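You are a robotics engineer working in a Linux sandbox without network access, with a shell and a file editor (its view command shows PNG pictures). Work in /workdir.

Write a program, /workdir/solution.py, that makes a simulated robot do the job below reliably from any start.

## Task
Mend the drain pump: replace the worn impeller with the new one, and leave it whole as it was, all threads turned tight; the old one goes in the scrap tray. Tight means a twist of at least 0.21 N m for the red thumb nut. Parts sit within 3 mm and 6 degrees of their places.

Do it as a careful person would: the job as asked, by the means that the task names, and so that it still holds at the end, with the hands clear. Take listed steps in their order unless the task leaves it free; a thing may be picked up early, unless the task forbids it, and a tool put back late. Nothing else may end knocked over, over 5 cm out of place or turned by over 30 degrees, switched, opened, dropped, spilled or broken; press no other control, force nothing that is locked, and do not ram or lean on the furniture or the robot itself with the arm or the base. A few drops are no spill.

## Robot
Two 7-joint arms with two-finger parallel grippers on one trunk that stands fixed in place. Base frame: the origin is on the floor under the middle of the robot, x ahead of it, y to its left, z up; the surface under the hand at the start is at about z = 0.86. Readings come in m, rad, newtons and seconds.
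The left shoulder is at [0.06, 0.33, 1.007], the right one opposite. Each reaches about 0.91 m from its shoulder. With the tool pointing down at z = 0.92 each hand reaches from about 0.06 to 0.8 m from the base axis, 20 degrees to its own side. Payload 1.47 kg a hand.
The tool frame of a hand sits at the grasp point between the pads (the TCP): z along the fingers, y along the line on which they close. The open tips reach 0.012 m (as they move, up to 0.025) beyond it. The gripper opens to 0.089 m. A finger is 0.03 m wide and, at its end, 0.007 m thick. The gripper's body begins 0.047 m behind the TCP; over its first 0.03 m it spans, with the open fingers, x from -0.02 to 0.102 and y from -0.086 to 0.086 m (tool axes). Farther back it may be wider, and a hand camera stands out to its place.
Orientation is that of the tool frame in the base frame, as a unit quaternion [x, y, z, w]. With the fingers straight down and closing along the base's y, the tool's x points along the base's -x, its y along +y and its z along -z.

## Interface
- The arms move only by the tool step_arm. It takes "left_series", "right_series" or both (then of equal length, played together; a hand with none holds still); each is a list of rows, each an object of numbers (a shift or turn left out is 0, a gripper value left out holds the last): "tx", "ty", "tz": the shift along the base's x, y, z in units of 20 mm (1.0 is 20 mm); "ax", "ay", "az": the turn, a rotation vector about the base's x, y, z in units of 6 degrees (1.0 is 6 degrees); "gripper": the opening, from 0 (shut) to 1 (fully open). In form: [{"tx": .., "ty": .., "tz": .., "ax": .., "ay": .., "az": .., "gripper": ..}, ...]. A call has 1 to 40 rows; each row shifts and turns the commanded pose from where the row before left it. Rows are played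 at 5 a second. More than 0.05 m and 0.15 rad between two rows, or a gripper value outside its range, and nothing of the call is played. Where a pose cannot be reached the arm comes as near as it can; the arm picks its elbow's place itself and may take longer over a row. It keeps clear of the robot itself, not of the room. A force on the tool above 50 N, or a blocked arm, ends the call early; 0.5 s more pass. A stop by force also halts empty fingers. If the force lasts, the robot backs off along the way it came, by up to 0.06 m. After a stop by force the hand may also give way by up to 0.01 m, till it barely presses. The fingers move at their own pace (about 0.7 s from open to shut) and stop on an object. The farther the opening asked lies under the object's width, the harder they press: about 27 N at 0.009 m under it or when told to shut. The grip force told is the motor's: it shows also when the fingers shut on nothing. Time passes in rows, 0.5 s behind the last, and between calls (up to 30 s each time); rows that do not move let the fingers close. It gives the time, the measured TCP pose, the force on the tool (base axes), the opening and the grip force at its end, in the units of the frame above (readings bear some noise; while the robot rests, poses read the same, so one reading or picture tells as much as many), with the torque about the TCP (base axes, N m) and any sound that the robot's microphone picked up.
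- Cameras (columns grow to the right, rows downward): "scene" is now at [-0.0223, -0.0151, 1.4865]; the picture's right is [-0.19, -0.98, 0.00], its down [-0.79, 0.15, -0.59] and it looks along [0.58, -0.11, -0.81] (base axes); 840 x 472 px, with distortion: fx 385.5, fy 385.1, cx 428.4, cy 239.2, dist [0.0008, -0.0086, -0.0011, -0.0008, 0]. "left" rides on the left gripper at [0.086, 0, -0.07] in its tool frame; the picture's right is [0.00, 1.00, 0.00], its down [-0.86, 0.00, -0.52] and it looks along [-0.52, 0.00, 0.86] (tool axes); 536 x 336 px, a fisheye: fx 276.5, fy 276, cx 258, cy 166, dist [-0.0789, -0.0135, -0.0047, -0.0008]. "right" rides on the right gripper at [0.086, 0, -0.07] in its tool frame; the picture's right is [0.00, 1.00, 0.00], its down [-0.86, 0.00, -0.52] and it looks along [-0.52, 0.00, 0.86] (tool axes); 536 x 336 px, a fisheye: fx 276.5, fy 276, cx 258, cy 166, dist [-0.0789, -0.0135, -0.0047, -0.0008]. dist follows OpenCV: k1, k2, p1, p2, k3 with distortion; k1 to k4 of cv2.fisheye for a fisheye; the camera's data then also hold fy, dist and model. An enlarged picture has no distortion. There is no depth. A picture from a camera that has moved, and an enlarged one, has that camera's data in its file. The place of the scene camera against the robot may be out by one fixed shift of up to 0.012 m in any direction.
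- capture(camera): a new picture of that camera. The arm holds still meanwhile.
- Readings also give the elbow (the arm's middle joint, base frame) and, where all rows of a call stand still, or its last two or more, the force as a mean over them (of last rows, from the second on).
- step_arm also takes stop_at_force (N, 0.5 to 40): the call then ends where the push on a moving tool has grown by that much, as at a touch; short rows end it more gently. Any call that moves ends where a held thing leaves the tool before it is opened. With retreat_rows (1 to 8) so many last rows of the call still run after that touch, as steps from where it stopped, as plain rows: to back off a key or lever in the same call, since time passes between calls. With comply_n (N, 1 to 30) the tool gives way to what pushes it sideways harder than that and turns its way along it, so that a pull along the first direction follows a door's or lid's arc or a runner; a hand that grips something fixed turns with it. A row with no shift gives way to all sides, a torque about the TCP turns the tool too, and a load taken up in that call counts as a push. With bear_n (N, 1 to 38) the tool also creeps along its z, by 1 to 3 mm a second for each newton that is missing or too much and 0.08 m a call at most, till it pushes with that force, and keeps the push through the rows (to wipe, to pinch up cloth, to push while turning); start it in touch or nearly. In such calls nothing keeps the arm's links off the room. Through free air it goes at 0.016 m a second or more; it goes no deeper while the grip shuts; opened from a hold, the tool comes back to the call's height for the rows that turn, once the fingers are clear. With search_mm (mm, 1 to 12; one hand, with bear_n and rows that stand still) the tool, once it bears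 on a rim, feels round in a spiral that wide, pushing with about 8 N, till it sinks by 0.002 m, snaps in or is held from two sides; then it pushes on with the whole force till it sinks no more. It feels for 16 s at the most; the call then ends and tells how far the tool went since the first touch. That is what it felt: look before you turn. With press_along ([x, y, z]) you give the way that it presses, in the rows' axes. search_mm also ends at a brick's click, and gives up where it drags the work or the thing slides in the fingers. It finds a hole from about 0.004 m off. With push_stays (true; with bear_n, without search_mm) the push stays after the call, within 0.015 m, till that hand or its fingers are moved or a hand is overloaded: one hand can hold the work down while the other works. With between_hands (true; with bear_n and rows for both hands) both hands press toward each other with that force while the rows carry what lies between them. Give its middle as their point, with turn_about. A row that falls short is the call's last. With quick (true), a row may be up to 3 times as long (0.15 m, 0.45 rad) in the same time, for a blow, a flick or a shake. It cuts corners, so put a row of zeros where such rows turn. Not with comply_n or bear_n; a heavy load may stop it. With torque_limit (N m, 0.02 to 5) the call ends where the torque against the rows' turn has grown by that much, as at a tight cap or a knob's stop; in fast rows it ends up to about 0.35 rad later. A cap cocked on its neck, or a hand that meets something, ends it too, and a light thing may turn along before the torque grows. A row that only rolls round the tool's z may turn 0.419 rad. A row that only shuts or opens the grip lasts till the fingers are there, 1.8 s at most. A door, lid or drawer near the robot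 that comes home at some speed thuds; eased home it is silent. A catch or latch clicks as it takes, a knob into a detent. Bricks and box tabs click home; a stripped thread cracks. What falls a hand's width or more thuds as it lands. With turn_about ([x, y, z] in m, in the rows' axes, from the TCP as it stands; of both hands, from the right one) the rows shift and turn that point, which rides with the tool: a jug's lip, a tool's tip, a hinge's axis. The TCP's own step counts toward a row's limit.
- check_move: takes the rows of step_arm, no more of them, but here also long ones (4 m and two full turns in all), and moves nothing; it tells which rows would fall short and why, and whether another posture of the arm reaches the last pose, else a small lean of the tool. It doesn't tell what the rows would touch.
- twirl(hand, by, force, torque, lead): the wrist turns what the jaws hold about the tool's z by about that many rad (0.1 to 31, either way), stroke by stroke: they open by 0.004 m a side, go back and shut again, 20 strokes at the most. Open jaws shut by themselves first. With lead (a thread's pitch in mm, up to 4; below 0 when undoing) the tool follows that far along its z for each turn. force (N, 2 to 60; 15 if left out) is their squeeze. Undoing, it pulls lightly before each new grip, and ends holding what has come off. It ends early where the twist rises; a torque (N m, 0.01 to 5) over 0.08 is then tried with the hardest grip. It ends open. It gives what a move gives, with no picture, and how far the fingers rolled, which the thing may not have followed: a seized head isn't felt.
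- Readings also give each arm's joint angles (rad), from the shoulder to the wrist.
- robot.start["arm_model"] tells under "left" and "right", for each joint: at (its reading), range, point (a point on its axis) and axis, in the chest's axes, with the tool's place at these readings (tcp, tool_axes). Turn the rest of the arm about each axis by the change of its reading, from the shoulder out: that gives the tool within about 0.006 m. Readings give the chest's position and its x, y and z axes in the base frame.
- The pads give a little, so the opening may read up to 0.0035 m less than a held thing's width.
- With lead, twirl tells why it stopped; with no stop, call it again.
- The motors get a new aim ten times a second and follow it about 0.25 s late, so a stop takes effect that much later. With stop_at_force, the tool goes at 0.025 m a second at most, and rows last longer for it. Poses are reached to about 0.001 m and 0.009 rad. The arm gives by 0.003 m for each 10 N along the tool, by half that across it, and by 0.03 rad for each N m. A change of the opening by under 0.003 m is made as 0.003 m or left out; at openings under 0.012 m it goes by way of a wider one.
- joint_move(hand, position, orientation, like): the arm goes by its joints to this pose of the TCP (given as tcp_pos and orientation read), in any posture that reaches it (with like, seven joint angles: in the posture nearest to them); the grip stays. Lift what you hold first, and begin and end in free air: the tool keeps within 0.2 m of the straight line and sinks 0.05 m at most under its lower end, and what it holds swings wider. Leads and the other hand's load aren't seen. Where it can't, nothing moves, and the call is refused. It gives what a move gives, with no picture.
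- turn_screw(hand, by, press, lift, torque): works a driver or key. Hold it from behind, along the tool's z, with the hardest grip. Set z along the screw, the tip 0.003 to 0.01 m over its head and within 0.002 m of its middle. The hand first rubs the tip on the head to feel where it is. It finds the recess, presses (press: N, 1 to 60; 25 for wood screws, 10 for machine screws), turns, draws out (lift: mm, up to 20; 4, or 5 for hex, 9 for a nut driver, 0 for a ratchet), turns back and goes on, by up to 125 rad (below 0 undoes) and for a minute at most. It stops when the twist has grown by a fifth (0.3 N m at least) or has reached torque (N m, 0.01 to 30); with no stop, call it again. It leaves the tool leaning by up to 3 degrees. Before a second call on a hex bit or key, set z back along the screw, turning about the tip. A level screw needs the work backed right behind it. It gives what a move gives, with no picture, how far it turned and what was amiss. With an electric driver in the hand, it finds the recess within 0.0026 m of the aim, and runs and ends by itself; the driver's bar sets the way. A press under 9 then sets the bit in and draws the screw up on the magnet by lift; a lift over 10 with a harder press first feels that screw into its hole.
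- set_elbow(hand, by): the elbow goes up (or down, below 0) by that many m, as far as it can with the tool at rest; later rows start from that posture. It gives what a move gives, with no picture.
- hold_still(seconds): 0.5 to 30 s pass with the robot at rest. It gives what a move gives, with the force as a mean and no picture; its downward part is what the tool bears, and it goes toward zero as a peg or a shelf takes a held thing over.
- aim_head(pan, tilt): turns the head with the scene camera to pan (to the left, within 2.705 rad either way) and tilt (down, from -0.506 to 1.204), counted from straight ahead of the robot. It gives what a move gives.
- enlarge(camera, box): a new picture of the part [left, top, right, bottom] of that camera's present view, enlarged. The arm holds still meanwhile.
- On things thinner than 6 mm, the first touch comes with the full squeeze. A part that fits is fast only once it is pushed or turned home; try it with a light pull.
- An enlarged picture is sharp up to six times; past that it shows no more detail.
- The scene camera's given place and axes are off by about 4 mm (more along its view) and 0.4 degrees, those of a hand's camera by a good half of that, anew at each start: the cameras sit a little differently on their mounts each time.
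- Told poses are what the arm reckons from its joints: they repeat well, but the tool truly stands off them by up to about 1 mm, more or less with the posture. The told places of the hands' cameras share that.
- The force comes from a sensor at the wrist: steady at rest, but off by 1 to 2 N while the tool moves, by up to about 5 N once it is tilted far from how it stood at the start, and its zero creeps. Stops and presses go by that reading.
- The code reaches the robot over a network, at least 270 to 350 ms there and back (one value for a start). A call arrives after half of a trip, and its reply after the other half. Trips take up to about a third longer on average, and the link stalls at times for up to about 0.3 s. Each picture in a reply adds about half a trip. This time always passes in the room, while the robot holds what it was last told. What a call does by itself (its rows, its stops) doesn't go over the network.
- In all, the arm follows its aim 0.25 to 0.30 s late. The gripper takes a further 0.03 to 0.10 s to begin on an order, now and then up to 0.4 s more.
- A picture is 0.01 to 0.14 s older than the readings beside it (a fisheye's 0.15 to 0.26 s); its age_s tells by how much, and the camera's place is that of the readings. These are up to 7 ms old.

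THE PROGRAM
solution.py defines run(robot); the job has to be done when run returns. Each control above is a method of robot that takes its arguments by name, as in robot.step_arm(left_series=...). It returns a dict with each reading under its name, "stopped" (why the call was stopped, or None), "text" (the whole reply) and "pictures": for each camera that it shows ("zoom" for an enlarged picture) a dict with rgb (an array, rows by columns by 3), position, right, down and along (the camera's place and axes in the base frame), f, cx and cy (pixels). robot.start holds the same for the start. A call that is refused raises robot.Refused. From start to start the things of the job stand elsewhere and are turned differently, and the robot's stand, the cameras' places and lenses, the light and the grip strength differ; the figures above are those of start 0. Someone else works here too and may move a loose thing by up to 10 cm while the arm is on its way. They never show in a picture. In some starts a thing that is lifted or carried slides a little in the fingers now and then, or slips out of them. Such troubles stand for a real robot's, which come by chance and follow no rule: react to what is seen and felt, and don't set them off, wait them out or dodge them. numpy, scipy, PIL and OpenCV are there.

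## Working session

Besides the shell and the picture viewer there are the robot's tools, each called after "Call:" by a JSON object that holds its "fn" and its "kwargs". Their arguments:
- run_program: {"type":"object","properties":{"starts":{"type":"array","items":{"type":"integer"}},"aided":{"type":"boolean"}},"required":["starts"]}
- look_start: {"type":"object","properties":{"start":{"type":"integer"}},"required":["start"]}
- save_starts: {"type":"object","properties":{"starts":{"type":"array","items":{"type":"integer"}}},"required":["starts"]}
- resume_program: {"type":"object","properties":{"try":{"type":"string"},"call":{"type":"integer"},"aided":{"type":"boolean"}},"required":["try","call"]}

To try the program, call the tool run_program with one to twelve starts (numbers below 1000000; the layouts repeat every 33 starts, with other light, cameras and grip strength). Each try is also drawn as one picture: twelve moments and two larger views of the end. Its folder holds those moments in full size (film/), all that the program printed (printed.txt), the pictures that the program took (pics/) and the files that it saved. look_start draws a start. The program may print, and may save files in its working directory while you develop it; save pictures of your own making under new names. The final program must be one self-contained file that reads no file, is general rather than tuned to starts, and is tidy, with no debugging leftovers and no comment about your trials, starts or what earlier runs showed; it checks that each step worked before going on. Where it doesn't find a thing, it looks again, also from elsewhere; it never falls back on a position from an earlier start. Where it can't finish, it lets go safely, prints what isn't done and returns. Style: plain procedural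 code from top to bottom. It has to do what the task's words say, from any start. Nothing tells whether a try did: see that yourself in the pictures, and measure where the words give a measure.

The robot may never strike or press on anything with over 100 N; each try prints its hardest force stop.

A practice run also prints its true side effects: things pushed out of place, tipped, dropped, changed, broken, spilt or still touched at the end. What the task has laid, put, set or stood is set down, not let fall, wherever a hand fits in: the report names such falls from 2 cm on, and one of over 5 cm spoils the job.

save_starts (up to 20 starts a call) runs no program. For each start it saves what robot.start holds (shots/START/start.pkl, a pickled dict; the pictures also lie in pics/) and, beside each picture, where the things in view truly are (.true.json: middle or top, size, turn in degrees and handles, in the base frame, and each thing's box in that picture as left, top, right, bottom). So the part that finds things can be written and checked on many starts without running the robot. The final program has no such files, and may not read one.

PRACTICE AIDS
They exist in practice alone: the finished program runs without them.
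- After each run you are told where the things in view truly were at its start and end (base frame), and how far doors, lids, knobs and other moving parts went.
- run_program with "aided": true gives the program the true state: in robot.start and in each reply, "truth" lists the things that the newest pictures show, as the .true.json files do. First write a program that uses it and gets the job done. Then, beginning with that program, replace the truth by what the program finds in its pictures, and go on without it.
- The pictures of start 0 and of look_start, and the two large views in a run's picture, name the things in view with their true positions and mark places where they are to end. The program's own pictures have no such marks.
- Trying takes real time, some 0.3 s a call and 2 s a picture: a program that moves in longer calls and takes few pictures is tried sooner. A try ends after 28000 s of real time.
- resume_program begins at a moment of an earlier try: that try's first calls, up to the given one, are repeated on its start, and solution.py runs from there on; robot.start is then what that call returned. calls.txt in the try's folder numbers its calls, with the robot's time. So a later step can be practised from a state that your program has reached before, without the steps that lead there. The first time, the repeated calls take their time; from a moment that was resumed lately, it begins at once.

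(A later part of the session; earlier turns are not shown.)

```bash
cd /workdir; cat dev/p7*.py
```

```text
# ---------------------------------------------------------------- looking

def seat_of(job, name, height=0.0):
    return job['at']['pump'] @ frame(np.add(PARTS[name]['seat'], [0, 0, height]))


def pump_part(job, without=None):
    """How the pump looks with the parts that are now in it."""
    fitted = {name: height for name, height in job['fitted'].items() if name != without}
    shape = list(MOTOR)
    for name, height in fitted.items():
        x, _, z = PARTS[name]['seat']
        if 'cover' not in job['fitted'] or name == 'cover' or name in NUTS:
            shape += raised(IMPELLER if 'impeller' in name else PARTS[name]['shape'], z + height, x)
    part = dict(PARTS['pump'], shape=shape)
    if all(name in fitted for name in NUTS):
        part.update(colour='red', probes=ring(8, 142, -1000 * STUD) + ring(8, 142, 1000 * STUD))
    return part


def part_of(job, name):
    return pump_part(job) if name == 'pump' else PARTS[name]


def hand_view(job, hand, point=None, size=None):
    """A picture from a hand's camera: enlarged round a point, or else whole."""
    robot, camera = job['robot'], job['camera'][hand]
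    if point is None:
        view = make_view(robot.capture(camera=hand)['pictures'][hand])
    else:
        lens = dict(camera['lens'], pose=tool_pose(job, hand) @ camera['mount'])
        middle = project(lens, point)
        half = min(167, lens['f'] * size / 2 / np.linalg.norm(point - lens['pose'][:3, 3]))
        left, top = np.clip(middle - half, 0, np.array(lens['rgb'].shape[1::-1]) - 2 * half)
        corners = [int(left), int(top), int(left + 2 * half), int(top + 2 * half)]
        view = make_view(robot.enlarge(camera=hand, box=corners)['pictures']['zoom'])
    view['tool'] = view['told'] @ np.linalg.inv(camera['mount'])
    view['pose'] = moved(view['told'], camera['error'])
    view['blockers'] = [(fingers(gap(job, hand)), view['tool'])]
    if job['held']:
        view['blockers'].append((PARTS[job['held']['name']]['shape'], view['tool'] @ job['held']['grip']))
    return view


def scene_view(job):
    view = make_view(job['robot'].capture(camera='scene')['pictures']['scene'])
    view['pose'] = frame(job['scene shift']) @ view['told']
    return view


def beside_pump(job, view):
    """A view in which nothing is looked for where the pump stands in the way."""
    return dict(view, blockers=view['blockers'] + [(pump_part(job)['shape'], job['at']['pump'])])


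def colour_round(view, name, pose, colour):
    """The share of a ring round a part that has this colour."""
    around = pose[:3, 3] + np.array(ring(1000 * PARTS[name]['radius'] + 7, 0)) / 1000
    return sample(colour_mask(view, colour), project(view, around)).mean()


def support(view, name, pose):
    """The height that a part stands at: on the worktop, or on the floor of the dish or the tray."""
    coloured = colour_round(view, name, pose, 'red') + colour_round(view, name, pose, 'blue') > 0.45
    return TABLE + 0.004 * (coloured and name not in ('pump', 'tray'))


def other_parts(job, name):
    """Where the things stand that might be taken for this part, or have been."""
    places = [job['at'][other] for other in loose_things(job) if other not in (name, 'tray') and name != 'tray']
    places += [seat_of(job, other) for other in NUTS if name in NUTS and other in job['fitted']]
    return [place[:2, 3] for place in places + job['mistaken']]


def glance(job, hand, name, radius=0.025):
    """Looks from where the hand is for a thing near its known place, and notes its pose if it is there."""
    part, guess = part_of(job, name), job['at'][name]
    middle = [0, 0, 0.7 * part['height']]
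    view = hand_view(job, hand, apply(guess, middle), 2 * part['radius'] + 1.5 * radius + 0.01)
    swing = 0.15 if name in ('pump', 'cover') else math.pi
    sag = 0.001 if job['camera'][hand]['error'].any() else 0.004
    pose, share = search(view, part, guess, radius, swing, 0.0015 if radius < 0.03 else 0.002, sag, other_parts(job, name))
    if share > 0.4 and abs(support(view, name, pose) - guess[2, 3]) > 0.003:
        guess = upright(pose[:2, 3], support(view, name, pose), yaw_of(pose))
        pose, share = search(view, part, guess, 0.006, swing, 0.0015, sag)
    if name == 'pump' and share < GOOD_FIT:  # a part may sit askew on the motor
        motor = dict(part, shape=MOTOR + [dict(p, edges='') for p in part['shape'][len(MOTOR):]])
        pose, share = search(view, motor, guess, radius, swing, 0.0015, sag)
        share -= 0.2
        log('DROP motor alone', round(share, 2))  #D
    record(job, 'glance', name, view, part['shape'], pose, share)  #D
    if share < GOOD_FIT:
        return False
    job['at'][name] = frame((apply(pose, middle) - apply(guess, middle)) * [1, 1, 0]) @ turned_to(guess, yaw_of(pose))
    job['view'] = view
    return True


def scan(job, view, name, middle, radius, step):
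    """Searches a wide picture for a thing. Returns its likeliest place, as an upright pose, and the share that fits."""
    unknown = upright(middle, TABLE + 0.004 * ('impeller' in name), bearing('right', middle) - math.pi / 2)
    part, guess, taken = part_of(job, name), job['at'].get(name, unknown).copy(), other_parts(job, name)
    guess[:2, 3] = middle
    fits = [search(view, part, guess, radius, math.pi, step, 0.002, taken)]
    if name in job['lost']:
        shifts = shifts_round(middle, radius, step, taken)
        pose, share = search_tumbled([beside_pump(job, view)], part, middle, [TABLE], shifts, taken)
        record(job, 'scan', name, view, as_it_lies(part, pose)['shape'], pose, share)  #D
        pose = frame(apply(pose, [0, 0, part['height'] / 2]))
        fits.append((pose, share - 0.25 * colour_round(view, name, pose, 'red')))  # the tray's rim looks like a nut's
    pose, share = best_of(fits)
    record(job, 'scan', name, view, part['shape'], pose, share)  #D
    guess[:3, 3] = *pose[:2, 3], guess[2, 3] if name == 'pump' else support(view, name, pose)
    return turned_to(guess, yaw_of(pose)), share


def viewpoint_near(job, hand, xy, turn, back, z):
    """A pose for looking at a place that is in reach and clear of tall things, if there is one."""
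    home = bearing(hand, xy)
    places = xy - back * heading(home + turn) - np.arange(0, 0.3, 0.02)[:, None] * heading(home)
    places = places[reaches(hand, places, z) & (on_map(job['tall'], places) > 0.06)]
    return pointing_down(places[0], z, home + turn) if len(places) else None


def hunt(job, hand, name):
    """Finds a thing that is not where it was: from several sides with the hand's camera, then with the head's."""
    middle, fits = job['at'][name][:2, 3], []
    use(job, hand, middle)
    for turn, back in ((0, 0.03), (2.0, 0.03), (-2.0, 0.03), (1.0, -0.08), (-1.0, -0.08)):
        pose = viewpoint_near(job, hand, middle, turn, back, TRAVEL + 0.05)
        if pose is not None and best_of(fits)[1] < SURE_FIT:
            travel(job, hand, pose)
            fits.append(scan(job, hand_view(job, hand, np.append(middle, TABLE + 0.02), 0.45), name, middle, 0.2, 0.003))
    if not job['held'] and best_of(fits)[1] < SURE_FIT:
        stand_aside(job, hand)
        fits.append(scan(job, scene_view(job), name, (0.5, 0), 0.45, 0.004))
    pose, share = best_of(fits)
    if share < GOOD_FIT:
        raise RuntimeError(f'the {name} is not to be found')
    job['at'][name] = pose


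def look_round(job, hand, point, size, back):
    """Pictures of a point from three sides. A camera that has not been measured is only shifted, so that they agree."""
    turn, shift = (1.6, 0) if job['camera'][hand]['error'].any() else (0, 0.06)
    views = []
    for side in (-1, 0, 1) if back > 0 else (1, 0, -1):
        xy = point[:2] + side * shift * heading(bearing(hand, point) + math.pi / 2)
        pose = viewpoint_near(job, hand, xy, side * turn + bearing(hand, point) - bearing(hand, xy), back, TRAVEL + 0.015)
        if pose is not None:
            travel(job, hand, pose, opening=0.07)
            views.append(beside_pump(job, hand_view(job, hand, point, size)))
    return views


def find_fallen(job, hand, name, middle, radius, floors):
    """Looks widely and then closely for a part that may lie anyhow. Notes its pose if it is there."""
    part, taken, yaw = PARTS[name], other_parts(job, name), yaw_of(job['at'][name])
    if 'impeller' in name:
        part = dict(part, shape=IMPELLER, period=0)
    use(job, hand, middle)
    for back in (0.02, -0.04):
        point = np.append(middle, np.mean(floors) + part['height'] / 2)
        views = look_round(job, hand, point, 2 * (radius + part['radius']) + 0.01, back)
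        guesses = [upright(middle, z, yaw + turn) for z in floors for turn in (np.linspace(-0.3, 0.3, 7) if part['period'] else [0])]
        shifts = shifts_round(middle, radius, 0.003, taken)
        standing = best_of(search_aslant(views, part, leaning_poses(part, guesses), floors, shifts, taken))
        lying = search_tumbled(views, part, middle, floors, shifts, taken)
        pose, share = lying if lying[1] > standing[1] + 0.06 else standing
        for view in views: record(job, 'fallen', name, view, as_it_lies(part, pose)['shape'], pose, share)  #D
        log('DROP fits', round(standing[1], 2), round(lying[1], 2), round(math.degrees(tumble_of(pose))))  #D
        if share < GOOD_FIT:
            return False
        middle, radius, yaw = apply(pose, [0, 0, part['height'] / 2])[:2], 0.02, yaw_of(pose)
    job['at'][name] = pose
    return True


def track_down(job, name):
    """Finds a lost part, on the pump or anywhere on the worktop."""
    last, pump = job['at'][name], job['at']['pump'][:2, 3]
    on_pump = seat_of(job, name)[2, 3] + np.arange(0.003, PARTS[name]['entry'] + 0.012, 0.008)
    near_pump = np.linalg.norm(last[:2, 3] - pump) < 0.13
    if not (near_pump and find_fallen(job, 'right', name, pump, 0.07 if name in NUTS else 0.03, on_pump)
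            or find_fallen(job, hand_for(job, name), name, last[:2, 3], 0.1, [TABLE + 0.002])):
        hunt(job, hand_for(job, name), name)
        if not find_fallen(job, hand_for(job, name), name, job['at'][name][:2, 3], 0.06, [TABLE + 0.002]):
            job['mistaken'], job['at'][name] = job['mistaken'][-1:] + [job['at'][name]], last
            raise RuntimeError(f'the {name} is not where it seems to be')
    job['mistaken'].clear()


def survey(job):
    """Finds the pump, the tray and the new impeller with the head's camera, and maps the worktop."""
    fits = {'pump': [], 'tray': [], 'new impeller': []}
    for pan, tilt in (job['head'], (-0.3, 0.85), (0.3, 0.85), (0, 0.85)):
        job['robot'].aim_head(pan=pan, tilt=tilt)
        view = scene_view(job)
        for name in fits:
            fits[name].append(scan(job, view, name, (0.5, 0), 0.42, 0.004))
        if all(best_of(found)[1] > SURE_FIT - 0.08 for found in fits.values()):
            break
    for name in fits:
        pose, share = best_of(fits[name])
        if share < GOOD_FIT:
            raise RuntimeError(f'the {name} is not to be found')
        job['at'][name] = pose
    map_worktop(job, view)
    return view


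def calibrate(job):
    """Measures how the right hand's camera sits, from views of the whole pump."""
    hand = 'right'
    for _ in range(3):
        use(job, hand, job['at']['pump'][:2, 3])
        views = []
        for turn, back in ((0, 0.03), (-1.9, 0.0), (-0.9, 0.04), (0.9, 0.0), (1.9, 0.03)):
            middle = job['at']['pump'][:2, 3]
            yaw = bearing(hand, middle) + turn
            travel(job, hand, pointing_down(middle - back * heading(yaw), TRAVEL, yaw), opening=0.06)
            if turn:
                views.append(hand_view(job, hand, apply(job['at']['pump'], [0, 0, 0.11]), 0.17))
            elif glance(job, hand, 'pump', 0.045):
                views.append(job['view'])
            else:
                hunt(job, hand, 'pump')
                break
        else:
            error, pose, share = fit_mount(views, pump_part(job)['shape'], job['at']['pump'])
            log('mount', np.round(error * 1000, 2), np.round(pose[:3, 3], 4), np.round(pose[:2, 2], 4), share)  #D
            for view in views: record(job, 'mount', 'pump', view, pump_part(job)['shape'], pose, share)  #D
            if share > 0.65:
                job['camera'][hand]['error'], job['at']['pump'] = error, pose
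                log('pump yaw', round(math.degrees(yaw_of(job['at']['pump']))), [t['yaw'] for t in DBG['truth'] if 'motor' in t['name']])  #D
                return
    raise RuntimeError('the pump could not be measured')


def find(job, hand, name, viewpoint, opening=None):
    """Takes the hand to the pose that viewpoint gives for a thing, and finds the thing's exact pose from there."""
    for _ in range(4):
        before = job['at'][name]
        if hand_for(job, name, hand) != hand and not reaches(hand, before[:2, 3], TRAVEL - 0.015):
            raise RuntimeError(f'the {name} is out of reach of the {hand} hand')
        use(job, hand, before[:2, 3])
        travel(job, hand, viewpoint(), opening=opening)
        if not glance(job, hand, name):
            hunt(job, hand, name)
        elif np.linalg.norm(job['at'][name][:2, 3] - before[:2, 3]) < 0.02:
            return
    raise RuntimeError(f'the {name} is not where it seems to be')


def inspect(job, name):
    """Looks at a part in the pump, from other sides if need be. Returns its height over its seat, if it is seen."""
    part = PARTS[name]
    for turn in (0, -1.0, 1.0):
        find(job, 'right', 'pump', lambda: over(seat_of(job, name), TRAVEL - 0.015, yaw_of(job['at']['pump']) + part['side'] + turn, 0.01),
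             part['opening'])
        view = dict(job['view'], blockers=job['view']['blockers'] + [(pump_part(job, name)['shape'], job['at']['pump'])])
        shape = IMPELLER if 'impeller' in name else part['shape']
        poses = [seat_of(job, name, height) for height in np.arange(0, part['entry'], 0.003)]
        pose, share = best_of(fit_pose([view], shape, p, p, [0.0003, 0.0003, 0.002, 0.005, 0.005, 0.005]) for p in poses)
        record(job, 'inspect', name, view, shape, pose, share)  #D
        if share > 0.6:
            height = (np.linalg.inv(seat_of(job, name)) @ pose)[2, 3]
            log('height', name, round(height * 1000, 1))  #D
            if abs(height - job['fitted'][name]) > 0.0015:
                job['fitted'][name] = max(0.0, height)
            return height
    return None


def view_worktop(job, hand, cells):
    """Of some cells, those where the hand's camera shows wood, and those where it shows something unknown."""
    view = hand_view(job, hand)
    seen = in_picture(view, project(view, GRID[cells]))
    known = [(PARTS[name]['shape'], job['at'][name]) for name in loose_things(job)]
    for shape, pose in view['blockers'] + known + [(pump_part(job)['shape'], job['at']['pump'])]:
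        seen &= ~hidden(GRID[cells], view['pose'][:3, 3], shape, pose)
    wood, covered = np.zeros((2,) + cells.shape, bool)
    wood[cells] = seen & wood_colour(view, GRID[cells], seen & (job['bare'][cells] > 0))[0]
    covered[cells] = seen & ~wood[cells]
    return wood, covered


def look_behind_pump(job):
    """Adds to the map the bare worktop that the pump hides from the head."""
    middle = job['at']['pump'][:2, 3]
    travel(job, 'right', pointing_down(middle, TRAVEL + 0.03, 1.2))
    wood = view_worktop(job, 'right', cells_within(middle, 0.25))[0]
    job['bare'] = distances_from((job['bare'] == 0) & ~(wood & job['behind the pump']))


def is_bare(job, hand, xy, radius):
    """Whether the hand's camera shows bare worktop round xy. What it shows instead goes on the map."""
    covered = view_worktop(job, hand, cells_within(xy, 0.13))[1]
    room = distances_from(ndimage.binary_opening(covered, np.ones((5, 5))))
    log('bare', round(float(on_map(room, xy)), 3), round(float(on_map(job['bare'], xy)), 3), radius)  #D
    if on_map(room, xy) > radius - 0.005:
        return True
    job['bare'] = np.minimum(job['bare'], room)
    return False


def measure_hold(job):
    """Measures how the held part sits in the fingers, in which it may have turned or slid."""
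    held = job['held']
    part, hand = PARTS[held['name']], held['hand']
    view = hand_view(job, hand, apply(held_at(job), [0, 0, 0.5 * part['height']]), 2 * part['radius'] + 0.035)
    view['blockers'] = view['blockers'][:1]
    pads, before = view['tool'] @ frame([0, 0, 0.018]), view['tool'] @ held['grip']
    turned = [before @ upright([0, 0], 0, 0.075 * k) for k in (sorted(range(-7, 8), key=abs) if part['period'] else [0])]
    spin = 0.04 if part['period'] else 1e-5
    firm, loose = [0.002, 0.002, 0.0005, 0.003, 0.003, spin], [0.003, 0.002, 0.003, 0.01, 0.1, spin]
    pose, share = best_of(fit_pose([view], part['shape'], frame(x * pads[:3, 0]) @ p, pads, firm, (0.003, 0.002, 0.001, 0.0006))
                          for p in turned for x in (0, -0.003, 0.003))
    record(job, 'hold', held['name'], view, part['shape'], pose, share)  #D
    fits = [fit_pose([view], part['shape'], pose, pads, loose)]
    if fits[0][1] < 0.75:
        poses = [pads @ frame([0, 0, 0], [0, pitch, 0]) @ np.linalg.inv(pads) @ p
                 for pitch in np.linspace(-0.45, 0.45, 19) for p in turned]
        shifts = np.array([[x, 0, z] for x in np.arange(-8, 9) for z in np.arange(-4, 23)]) / 1000 @ pads[:3, :3].T
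        fits += [fit_pose([view], part['shape'], p, pads, loose) for p in likely_poses(view, part, poses, shifts, 0.0015)]
    slid, slid_share = best_of(fits)
    if slid_share > share + 0.04:
        pose, share = slid, slid_share
        record(job, 'slid', held['name'], view, part['shape'], slid, slid_share)  #D
    if share > 0.45:
        held['grip'] = np.linalg.inv(view['tool']) @ pose
```

```bash
cd /workdir; cat dev/p1*.py dev/p2*.py dev/p4*.py
```

```text
import math

import cv2
import numpy as np
from scipy import ndimage
from scipy.optimize import least_squares
from scipy.spatial.transform import Rotation

TABLE = 0.86
TALL = TABLE + 0.27      # how high unknown large things are taken to stand
TRAVEL = TABLE + 0.23    # the TCP's height for crossing the worktop
HIGH = TABLE + 0.34      # the TCP's height for passing over tall things
SHOULDER = {'left': np.array([0.06, 0.33, 1.007]), 'right': np.array([0.06, -0.33, 1.007])}
ASIDE = {'left': (0.28, 0.5), 'right': (0.28, -0.52)}
WRIST = 0.247            # how far the wrist lies behind the TCP
PITCH = 0.001            # the studs' thread
THREAD = 0.006           # how far over its seat a nut leaves the thread
SLACK = 0.0002           # how far over its seat a nut is left until both are on
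TIGHT = 0.21             # the twist, in N m, that a nut has to bear
LEAN = 0.22              # how far the tool may lean to make up for a part that sits aslant in it
TUMBLED = 0.55           # how far a part has to lean to count as fallen over
SLANTS = np.radians([-30, -15, 0, 18, 35, 52])  # the tool's slants for awkward parts; above 0 its camera's side is up
SEATED = 0.0025          # the height over its seat up to which a part counts as in its place
GOOD_FIT = 0.55          # the share of a shape's edges that a picture has to show
SURE_FIT = 0.75          # the share at which there is no need to look further
CELL = 0.004
GRID = np.stack(np.meshgrid(np.arange(0.1, 0.9, CELL), np.arange(-0.7, 0.7, CELL), [TABLE], indexing='ij'), -1)[:, :, 0]


# ---------------------------------------------------------------- geometry

def frame(position, turn=(0, 0, 0)):
    """A 4 x 4 pose from a position and a rotation vector."""
    pose = np.eye(4)
    pose[:3, :3] = Rotation.from_rotvec(turn).as_matrix()
    pose[:3, 3] = position
    return pose


def upright(xy, z, yaw=0.0):
    return frame([xy[0], xy[1], z], [0, 0, yaw])


def apply(pose, points):
    return np.asarray(points, float) @ pose[:3, :3].T + pose[:3, 3]


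def wrap(angle, period=2 * math.pi):
    return (angle + period / 2) % period - period / 2


def heading(angle):
    return np.array([math.cos(angle), math.sin(angle)])


def yaw_of(pose):
    return math.atan2(pose[1, 0], pose[0, 0])


def tilt_of(pose):
    return math.acos(min(1.0, abs(pose[2, 2])))


def tumble_of(pose):
    """How far a part is from standing upright, up to a half turn."""
    return math.acos(np.clip(pose[2, 2], -1, 1))


def turned_to(pose, yaw):
    """A pose turned about its own z till it has this yaw."""
    return pose @ upright([0, 0], 0, yaw - yaw_of(pose))


def project(view, points):
    """Pixels of base-frame points in a picture."""
    local = (np.asarray(points, float) - view['pose'][:3, 3]) @ view['pose'][:3, :3]
    x, y, z = local[..., 0], local[..., 1], np.maximum(local[..., 2], 1e-3)
    k = view.get('dist')
    if view.get('model') == 'fisheye':
        r = np.hypot(x, y) + 1e-12
        t = np.arctan2(r, local[..., 2])
        scale = t * (1 + k[0] * t ** 2 + k[1] * t ** 4 + k[2] * t ** 6 + k[3] * t ** 8) / r
    elif k is not None:
        r2 = np.minimum((x * x + y * y) / (z * z), 2.5)
        scale = (1 + k[0] * r2 + k[1] * r2 ** 2) / z
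    else:
        scale = 1 / z
    return np.stack([view['f'] * x * scale + view['cx'],
                     view.get('fy', view['f']) * y * scale + view['cy']], -1)


def sample(image, pixels):
    pixels = np.asarray(pixels, np.float32)
    flat = pixels.reshape(-1, 2)
    spare = -len(flat) % 1024
    grid = np.concatenate([flat, np.zeros((spare, 2), np.float32)]).reshape(-1, 1024, 2)
    values = cv2.remap(image, grid, None, cv2.INTER_LINEAR, borderMode=cv2.BORDER_REPLICATE)
    return values.reshape(-1, *image.shape[2:])[:len(flat)].reshape(*pixels.shape[:-1], *image.shape[2:])


def in_picture(view, pixels, margin=3):
    rows, columns = view['rgb'].shape[:2]
    return ((pixels > margin) & (pixels < [columns - margin, rows - margin])).all(-1)


def make_view(picture):
    """A picture with its camera's pose and a smoothed copy that lifts the shadows."""
    view = dict(picture)
    axes = np.array([picture['right'], picture['down'], picture['along']], float).T
    view['pose'] = frame(picture['position'], Rotation.from_matrix(axes).as_rotvec())
    view['told'] = view['pose']
    view['soft'] = cv2.GaussianBlur(np.sqrt(picture['rgb'].astype(np.float32) + 12), (0, 0), 0.8)
    view['blockers'] = []
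    return view


# ---------------------------------------------------------------- shapes of the parts
# A shape is a list of upright convex prisms. Figures are in mm, from the middle of its foot.
# The cover's spout and the motor's plug are drawn on both sides, so that a half turn changes nothing.

def circle(radius, x=0.0):
    angles = np.linspace(0, 2 * math.pi, max(16, int(3 * radius)), endpoint=False)
    return np.stack([x + radius * np.cos(angles), radius * np.sin(angles)], 1)


def polygon(corners, spacing=3.0):
    corners = np.array(corners, float)
    pieces = []
    for a, b in zip(corners, np.roll(corners, -1, 0)):
        count = max(1, round(np.linalg.norm(b - a) / spacing))
        pieces.append(a + np.outer(np.arange(count) / count, b - a))
    return np.concatenate(pieces)


def mirrored(quarter):
    """The outline that has these corners in each of its four quarters."""
    half = list(quarter) + [(-x, y) for x, y in reversed(quarter)]
    return polygon(half + [(-x, -y) for x, y in half])


def box(x0, x1, y0, y1):
    return np.array([(x1, y0), (x1, y1), (x0, y1), (x0, y0)], float)


def prism(outline, low, top, edges, solid=True):
    return dict(outline=outline / 1000, low=low / 1000, top=top / 1000, edges=edges, solid=solid)


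def rim(outline, z, edges='near far'):
    return prism(outline, z, z, edges, False)


def lowest(shape, pose):
    return apply(pose, [(*xy, z) for p in shape for xy in p['outline'] for z in (p['low'], p['top'])])[:, 2].min()


def raised(shape, z, x=0.0):
    return [dict(p, outline=p['outline'] + [x, 0], low=p['low'] + z, top=p['top'] + z) for p in shape]


def vane(angle):
    c, s = heading(angle)
    return polygon(box(9, 25, -1, 1), 2.0) @ np.array([[c, s], [-s, c]])


def fingers(gap):
    """The two fingers in the tool frame, a little oversize."""
    shape = []
    for side in (1, -1):
        for thick, low, top in ((9, -25, 26), (17, -25, 12), (45, -60, -12)):
            near, far = side * (gap * 500 - 0.8), side * (gap * 500 + thick)
            shape.append(prism(box(-16, 16, min(near, far), max(near, far)), low, top, ''))
    return shape


def ring(radius, z, x=0.0):
    return [(x + radius * math.cos(a), radius * math.sin(a), z) for a in np.arange(8) * math.pi / 4 + 0.3]


STUD = 0.053
FLANGE = mirrored([(63.9, 9.9), (32.2, 35.2), (25, 39.3), (17, 40.9)])
NUT = [prism(circle(13.93), 5.85, 14.9, 'far foot'), rim(circle(13.24), 16, 'near'), rim(circle(3), 16)]
COVER = [prism(circle(38.7), 0, 44, 'foot'), prism(box(-11, 11, -61, 61), 12, 34, ''), prism(FLANGE, 44, 48.6, 'near far'),
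         rim(circle(3.95, 53), 48.6), rim(circle(3.95, -53), 48.6),
         prism(circle(12.5), 48.6, 76, ''), rim(circle(13), 76), rim(circle(10.25), 76)]
STRAINER = [prism(circle(33.4), 0, 6, 'foot'), prism(circle(31.1), 6, 31.8, 'near far'),
            prism(circle(8.05), 31.8, 44.5, 'sides'), rim(circle(6.5), 46)]
IMPELLER = [prism(circle(27.1), 0, 3, 'near far foot'), prism(circle(6.95), 3, 24.5, 'far'), rim(circle(5.5), 26, 'near')]
VANES = [rim(vane(k * math.pi / 3), 10) for k in range(6)]
MOTOR = [prism(mirrored([(79.9, 54.9)]), 0, 6, 'near far'), prism(box(-22, 22, -48, 48), 5, 45, ''),
         prism(FLANGE, 64, 68.4, 'near far'), rim(circle(38.6), 77.8), rim(circle(33.85), 77.8), rim(circle(2), 85),
         prism(circle(2.95, 53), 70, 147, 'sides'), rim(circle(2, 53), 148),
         prism(circle(2.95, -53), 70, 147, 'sides'), rim(circle(2, -53), 148)]
TRAY = [rim(mirrored([(60, 42), (57.5, 47.5), (52, 50)]), 12)]

# period: the turn after which a part looks the same, 0 if it is round. hold: the TCP's height over its foot.
# seat: its foot's place in the pump. entry: the height over the seat at which it is clear of the pump.
# tumbled: what differs once it has fallen over. rests: the angles at which it then lies. waist: where it is then held.
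TUMBLED_NUT = dict(shape=[prism(circle(7.95), 0, 6, 'sides'), prism(circle(13.85), 6, 15.2, 'far foot sides'),
                          rim(circle(7.95), 0), rim(circle(3), 0), rim(circle(3), 16)],
                   rests=(42, 90, 180), waist=0.0105, opening=0.04)
TUMBLED_STRAINER = dict(shape=[prism(circle(33.4), 0, 10, 'foot sides'), prism(circle(31.1), 10, 31.8, 'far sides'),
                               prism(circle(8.05), 31.8, 45, 'far sides'), rim(circle(29.7), 0)],
                        rests=(95, 150, 180), waist=0.014, width=0.066, opening=0.084)
TUMBLED_IMPELLER = dict(shape=[prism(circle(27.1), 0, 3, 'far foot'), prism(circle(6.95), 3, 25, 'far sides'), rim(circle(3.2), 0)],
                        rests=(138, 180), waist=0.002, width=0.054, opening=0.072, period=0)
NUT_FACTS = dict(shape=NUT, colour='red', probes=ring(8, 15), period=0, radius=0.014, height=0.016,
                 hold=0.027, width=0.028, opening=0.038, entry=0.022, side=math.pi / 2, tumbled=TUMBLED_NUT)
IMPELLER_FACTS = dict(shape=IMPELLER, probes=ring(20, 4), period=0, radius=0.027, height=0.026,
                      hold=0.037, width=0.014, opening=0.032, entry=0.016, seat=(0, 0, 0.07),
                      side=0.75 * math.pi, tumbled=TUMBLED_IMPELLER)
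PARTS = {
    'first nut': dict(NUT_FACTS, seat=(-STUD, 0, 0.127)),
    'second nut': dict(NUT_FACTS, seat=(STUD, 0, 0.127)),
    'cover': dict(shape=COVER, colour='grey', probes=ring(30, 49), period=math.pi, radius=0.065, height=0.076,
                  hold=0.077, width=0.026, opening=0.044, entry=0.027, seat=(0, 0, 0.078), side=math.pi / 2),
    'strainer': dict(shape=STRAINER, colour='yellow', probes=ring(22, 30), period=0, radius=0.034, height=0.046,
                     hold=0.06, width=0.016, opening=0.032, entry=0.027, seat=(0, 0, 0.07), side=0.75 * math.pi,
                     tumbled=TUMBLED_STRAINER),
    'worn impeller': dict(IMPELLER_FACTS, colour='tan'),
    'new impeller': dict(IMPELLER_FACTS, colour='grey', shape=IMPELLER + VANES, period=math.pi / 3),
    'tray': dict(shape=TRAY, colour='red', period=math.pi, radius=0.075, height=0.012,
                 probes=[(x, y, 6) for x in (-48, -24, 0, 24, 48) for y in (-38, -12, 12, 38)]),
    'pump': dict(shape=MOTOR, colour='grey', period=math.pi, radius=0.07, height=0.148,
                 probes=[(x, y, 70) for x in (-42, 42) for y in (-20, 0, 20)] + [(x, y, 6) for x in (-65, 65) for y in (-40, 40)]),
}
NUTS = ('first nut', 'second nut')


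def as_it_lies(part, pose):
    """A part's facts in this pose."""
    tumbled = part.get('tumbled')
    return dict(part, **tumbled) if tumbled and math.degrees(tumble_of(pose)) > 0.75 * tumbled['rests'][0] else part


# ---------------------------------------------------------------- searching pictures

def colour_mask(view, colour):
    red, green, blue = np.moveaxis(np.log(cv2.blur(view['rgb'], (3, 3)).astype(np.float32) + 6), 2, 0)
    warm, ruddy, yellow = red - blue, red - green, green - blue
    masks = dict(red=(ruddy > 0.5) & (warm > 0.55) & (yellow < 0.45),
                 yellow=(yellow - ruddy > 0.4) & (ruddy < 0.4),
                 blue=warm < -0.45,
                 tan=(warm > 0.3) & (ruddy > 0.05) & (yellow > 0.12),
                 grey=(abs(warm) < 0.38) & (abs(ruddy) < 0.22))
    return masks[colour].astype(np.float32)


def edge_field(view, blur):
    """At each pixel the direction of the edges nearby, as a vector at twice their normal's angle."""
    gx = cv2.Sobel(view['soft'], cv2.CV_32F, 1, 0) / 8
    gy = cv2.Sobel(view['soft'], cv2.CV_32F, 0, 1) / 8
    xx, yy, xy = (gx * gx).sum(2), (gy * gy).sum(2), (gx * gy).sum(2)
    field = np.stack([xx - yy, 2 * xy], -1) / (xx + yy + 0.05)[..., None]
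    return cv2.GaussianBlur(field, (0, 0), blur)


def likely_poses(view, part, poses, shifts, step):
    """Of some poses, each shifted in many ways, the few where colour and edges best suit a part."""
    mask = colour_mask(view, part['colour'])
    field = edge_field(view, max(0.8, 0.5 * step * view['f'] / np.linalg.norm(poses[0][:3, 3] - view['pose'][:3, 3])))
    scored = []
    for pose in poses if len(shifts) else []:
        pixels = project(view, shifts[:, None] + apply(pose, np.array(part['probes']) / 1000))
        coloured = (sample(mask, pixels) * in_picture(view, pixels)).mean(1)
        tried, coloured = shifts[coloured > 0.55], coloured[coloured > 0.55]
        if not len(tried):
            continue
        points, directions = visible_edges(dict(view, blockers=[]), part['shape'], frame(np.median(tried, 0)) @ pose, False)
        keep = np.linspace(0, len(points) - 1, min(len(points), 160)).astype(int)
        pixels = project(view, tried[:, None] + apply(pose, points[keep]))
        ahead = project(view, tried[:, None] + apply(pose, points[keep] + 1e-3 * directions[keep]))
        dx, dy = np.moveaxis(ahead - pixels, 2, 0)
        values = sample(field, pixels)
        match = (values[..., 0] * (dy * dy - dx * dx) - values[..., 1] * 2 * dx * dy) / (dx * dx + dy * dy + 1e-9)
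        scores = (match * in_picture(view, pixels)).mean(1) * np.sqrt(coloured)
        scored += [(scores[k], frame(tried[k]) @ pose) for k in np.argsort(-scores)[:30]]
    chosen = []
    for _, pose in sorted(scored, key=lambda entry: -entry[0]):
        apart = step * (2.5 if len(chosen) < 3 else 12)
        if len(chosen) < 6 and all(np.linalg.norm(pose[:3, 3] - other[:3, 3]) > apart for other in chosen):
            chosen.append(pose)
    return chosen


def vacant(places, taken):
    """Which places are not those where other parts stand."""
    return np.all([np.linalg.norm(places - place, axis=-1) > 0.015 for place in taken], 0)


def shifts_round(xy, radius, step, taken):
    """Shifts from a place to the vacant ones round it that are near a hand's reach."""
    offsets = np.arange(-radius, radius + step / 2, step)
    shifts = np.stack(np.meshgrid(offsets, offsets, [0.0]), -1).reshape(-1, 3)
    places = xy + shifts[:, :2]
    near = np.max([spare_reach(hand, places, TRAVEL) for hand in SHOULDER], 0) > -0.06
    return shifts[near & vacant(places, taken)]


def search(view, part, guess, radius, swing, step, sag, taken=()):
    """The pose of an upright part within a radius and a swing in yaw of a guess, and the share that fits.

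    sag tells how far its height may be off, and taken where other parts stand.
    """
    swing = min(swing, part['period'] / 2)
    turns = np.linspace(-swing, swing, 2 * math.ceil(swing * part['radius'] / step / 1.5) + 1)
    poses = [turned_to(guess, yaw_of(guess) + turn) for turn in turns]
    spread = [0.01, 0.01, sag, 0.002, 0.002, 0.1 if part['period'] else 1e-5]
    widths = (1.5 * step, step, max(0.001, step / 2), 0.0006)
    poses = [guess] + likely_poses(view, part, poses, shifts_round(guess[:2, 3], radius, step, taken), step)
    fits = [fit_pose([view], part['shape'], pose, pose @ frame([0, 0, 0.7 * part['height']]), spread, widths) for pose in poses]
    return best_of(fit for fit in fits if vacant(fit[0][:2, 3], taken))


def leaning_poses(part, guesses):
    """Some upright poses of a part, each also leant to all sides."""
    middle = frame([0, 0, part['height'] / 2])
    leans = [np.zeros(3)] + [np.append(lean * heading(k * math.pi / 3 + 2.5 * lean), 0) for lean in (0.2, 0.4) for k in range(6)]
    return [guess @ middle @ frame([0, 0, 0], lean) @ np.linalg.inv(middle) for guess in guesses for lean in leans]


def search_aslant(views, part, poses, floors, shifts, taken):
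    """Likely poses of a part near these, shifted in any of these ways, each with the share that fits all views."""
    middle = frame([0, 0, part['height'] / 2])
    spread = [0.01, 0.01, 0.01, 0.15, 0.15, 0.15 if part['period'] else 1e-5]
    fits = []
    for view in views:
        for pose in likely_poses(view, part, poses, shifts, 0.003):
            pose = fit_pose([view], part['shape'], pose, pose @ middle, spread, (0.004, 0.002))[0]
            fits.append(fit_pose(views, part['shape'], pose, pose @ middle, spread, (0.006, 0.004, 0.002, 0.001, 0.0006)))
    return [(pose, share) for pose, share in fits
            if vacant((pose @ middle)[:2, 3], taken) and floors[0] - 0.012 < lowest(part['shape'], pose) < floors[-1] + 0.012]


def search_tumbled(views, part, xy, floors, shifts, taken):
    """The likeliest pose of a part that has fallen over on one of these floors, and the share that fits."""
    part, fits = dict(part, **part.get('tumbled', dict(rests=()))), []
    for angle in part['rests']:
        lying = frame([0, 0, 0], [0, math.radians(angle), 0]) @ frame([0, 0, -part['waist']])
        poses = [upright(xy, floor - lowest(part['shape'], lying), math.radians(yaw)) @ lying
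                 for floor in floors for yaw in range(0, 360, 15 if angle < 180 else 360)]
        fits += [fit for fit in search_aslant(views, part, poses, floors, shifts, taken)
                 if abs(tumble_of(fit[0]) - tumble_of(lying)) < 0.3]
    return best_of(fits)


def wood_colour(view, points, samples):
    """Which points show the worktop's wood, as most of the samples among them do, and how bright they are."""
    pixels = project(view, points)
    red, green, blue = np.moveaxis(np.log(sample(cv2.blur(view['rgb'], (2, 2)), pixels).astype(np.float32) + 6), -1, 0)
    warm, hue = red - blue, red - green - 0.36 * (red - blue)
    seen = in_picture(view, pixels)
    samples = samples & seen & (warm > 0.15) & (abs(hue) < 0.15) & (green > 3.8)
    if not samples.any():
        return samples, green
    warm, hue = warm - np.median(warm[samples]), hue - np.median(hue[samples])
    return seen & (warm > -0.19) & (warm < 0.5) & (abs(hue) < 0.1), green
```

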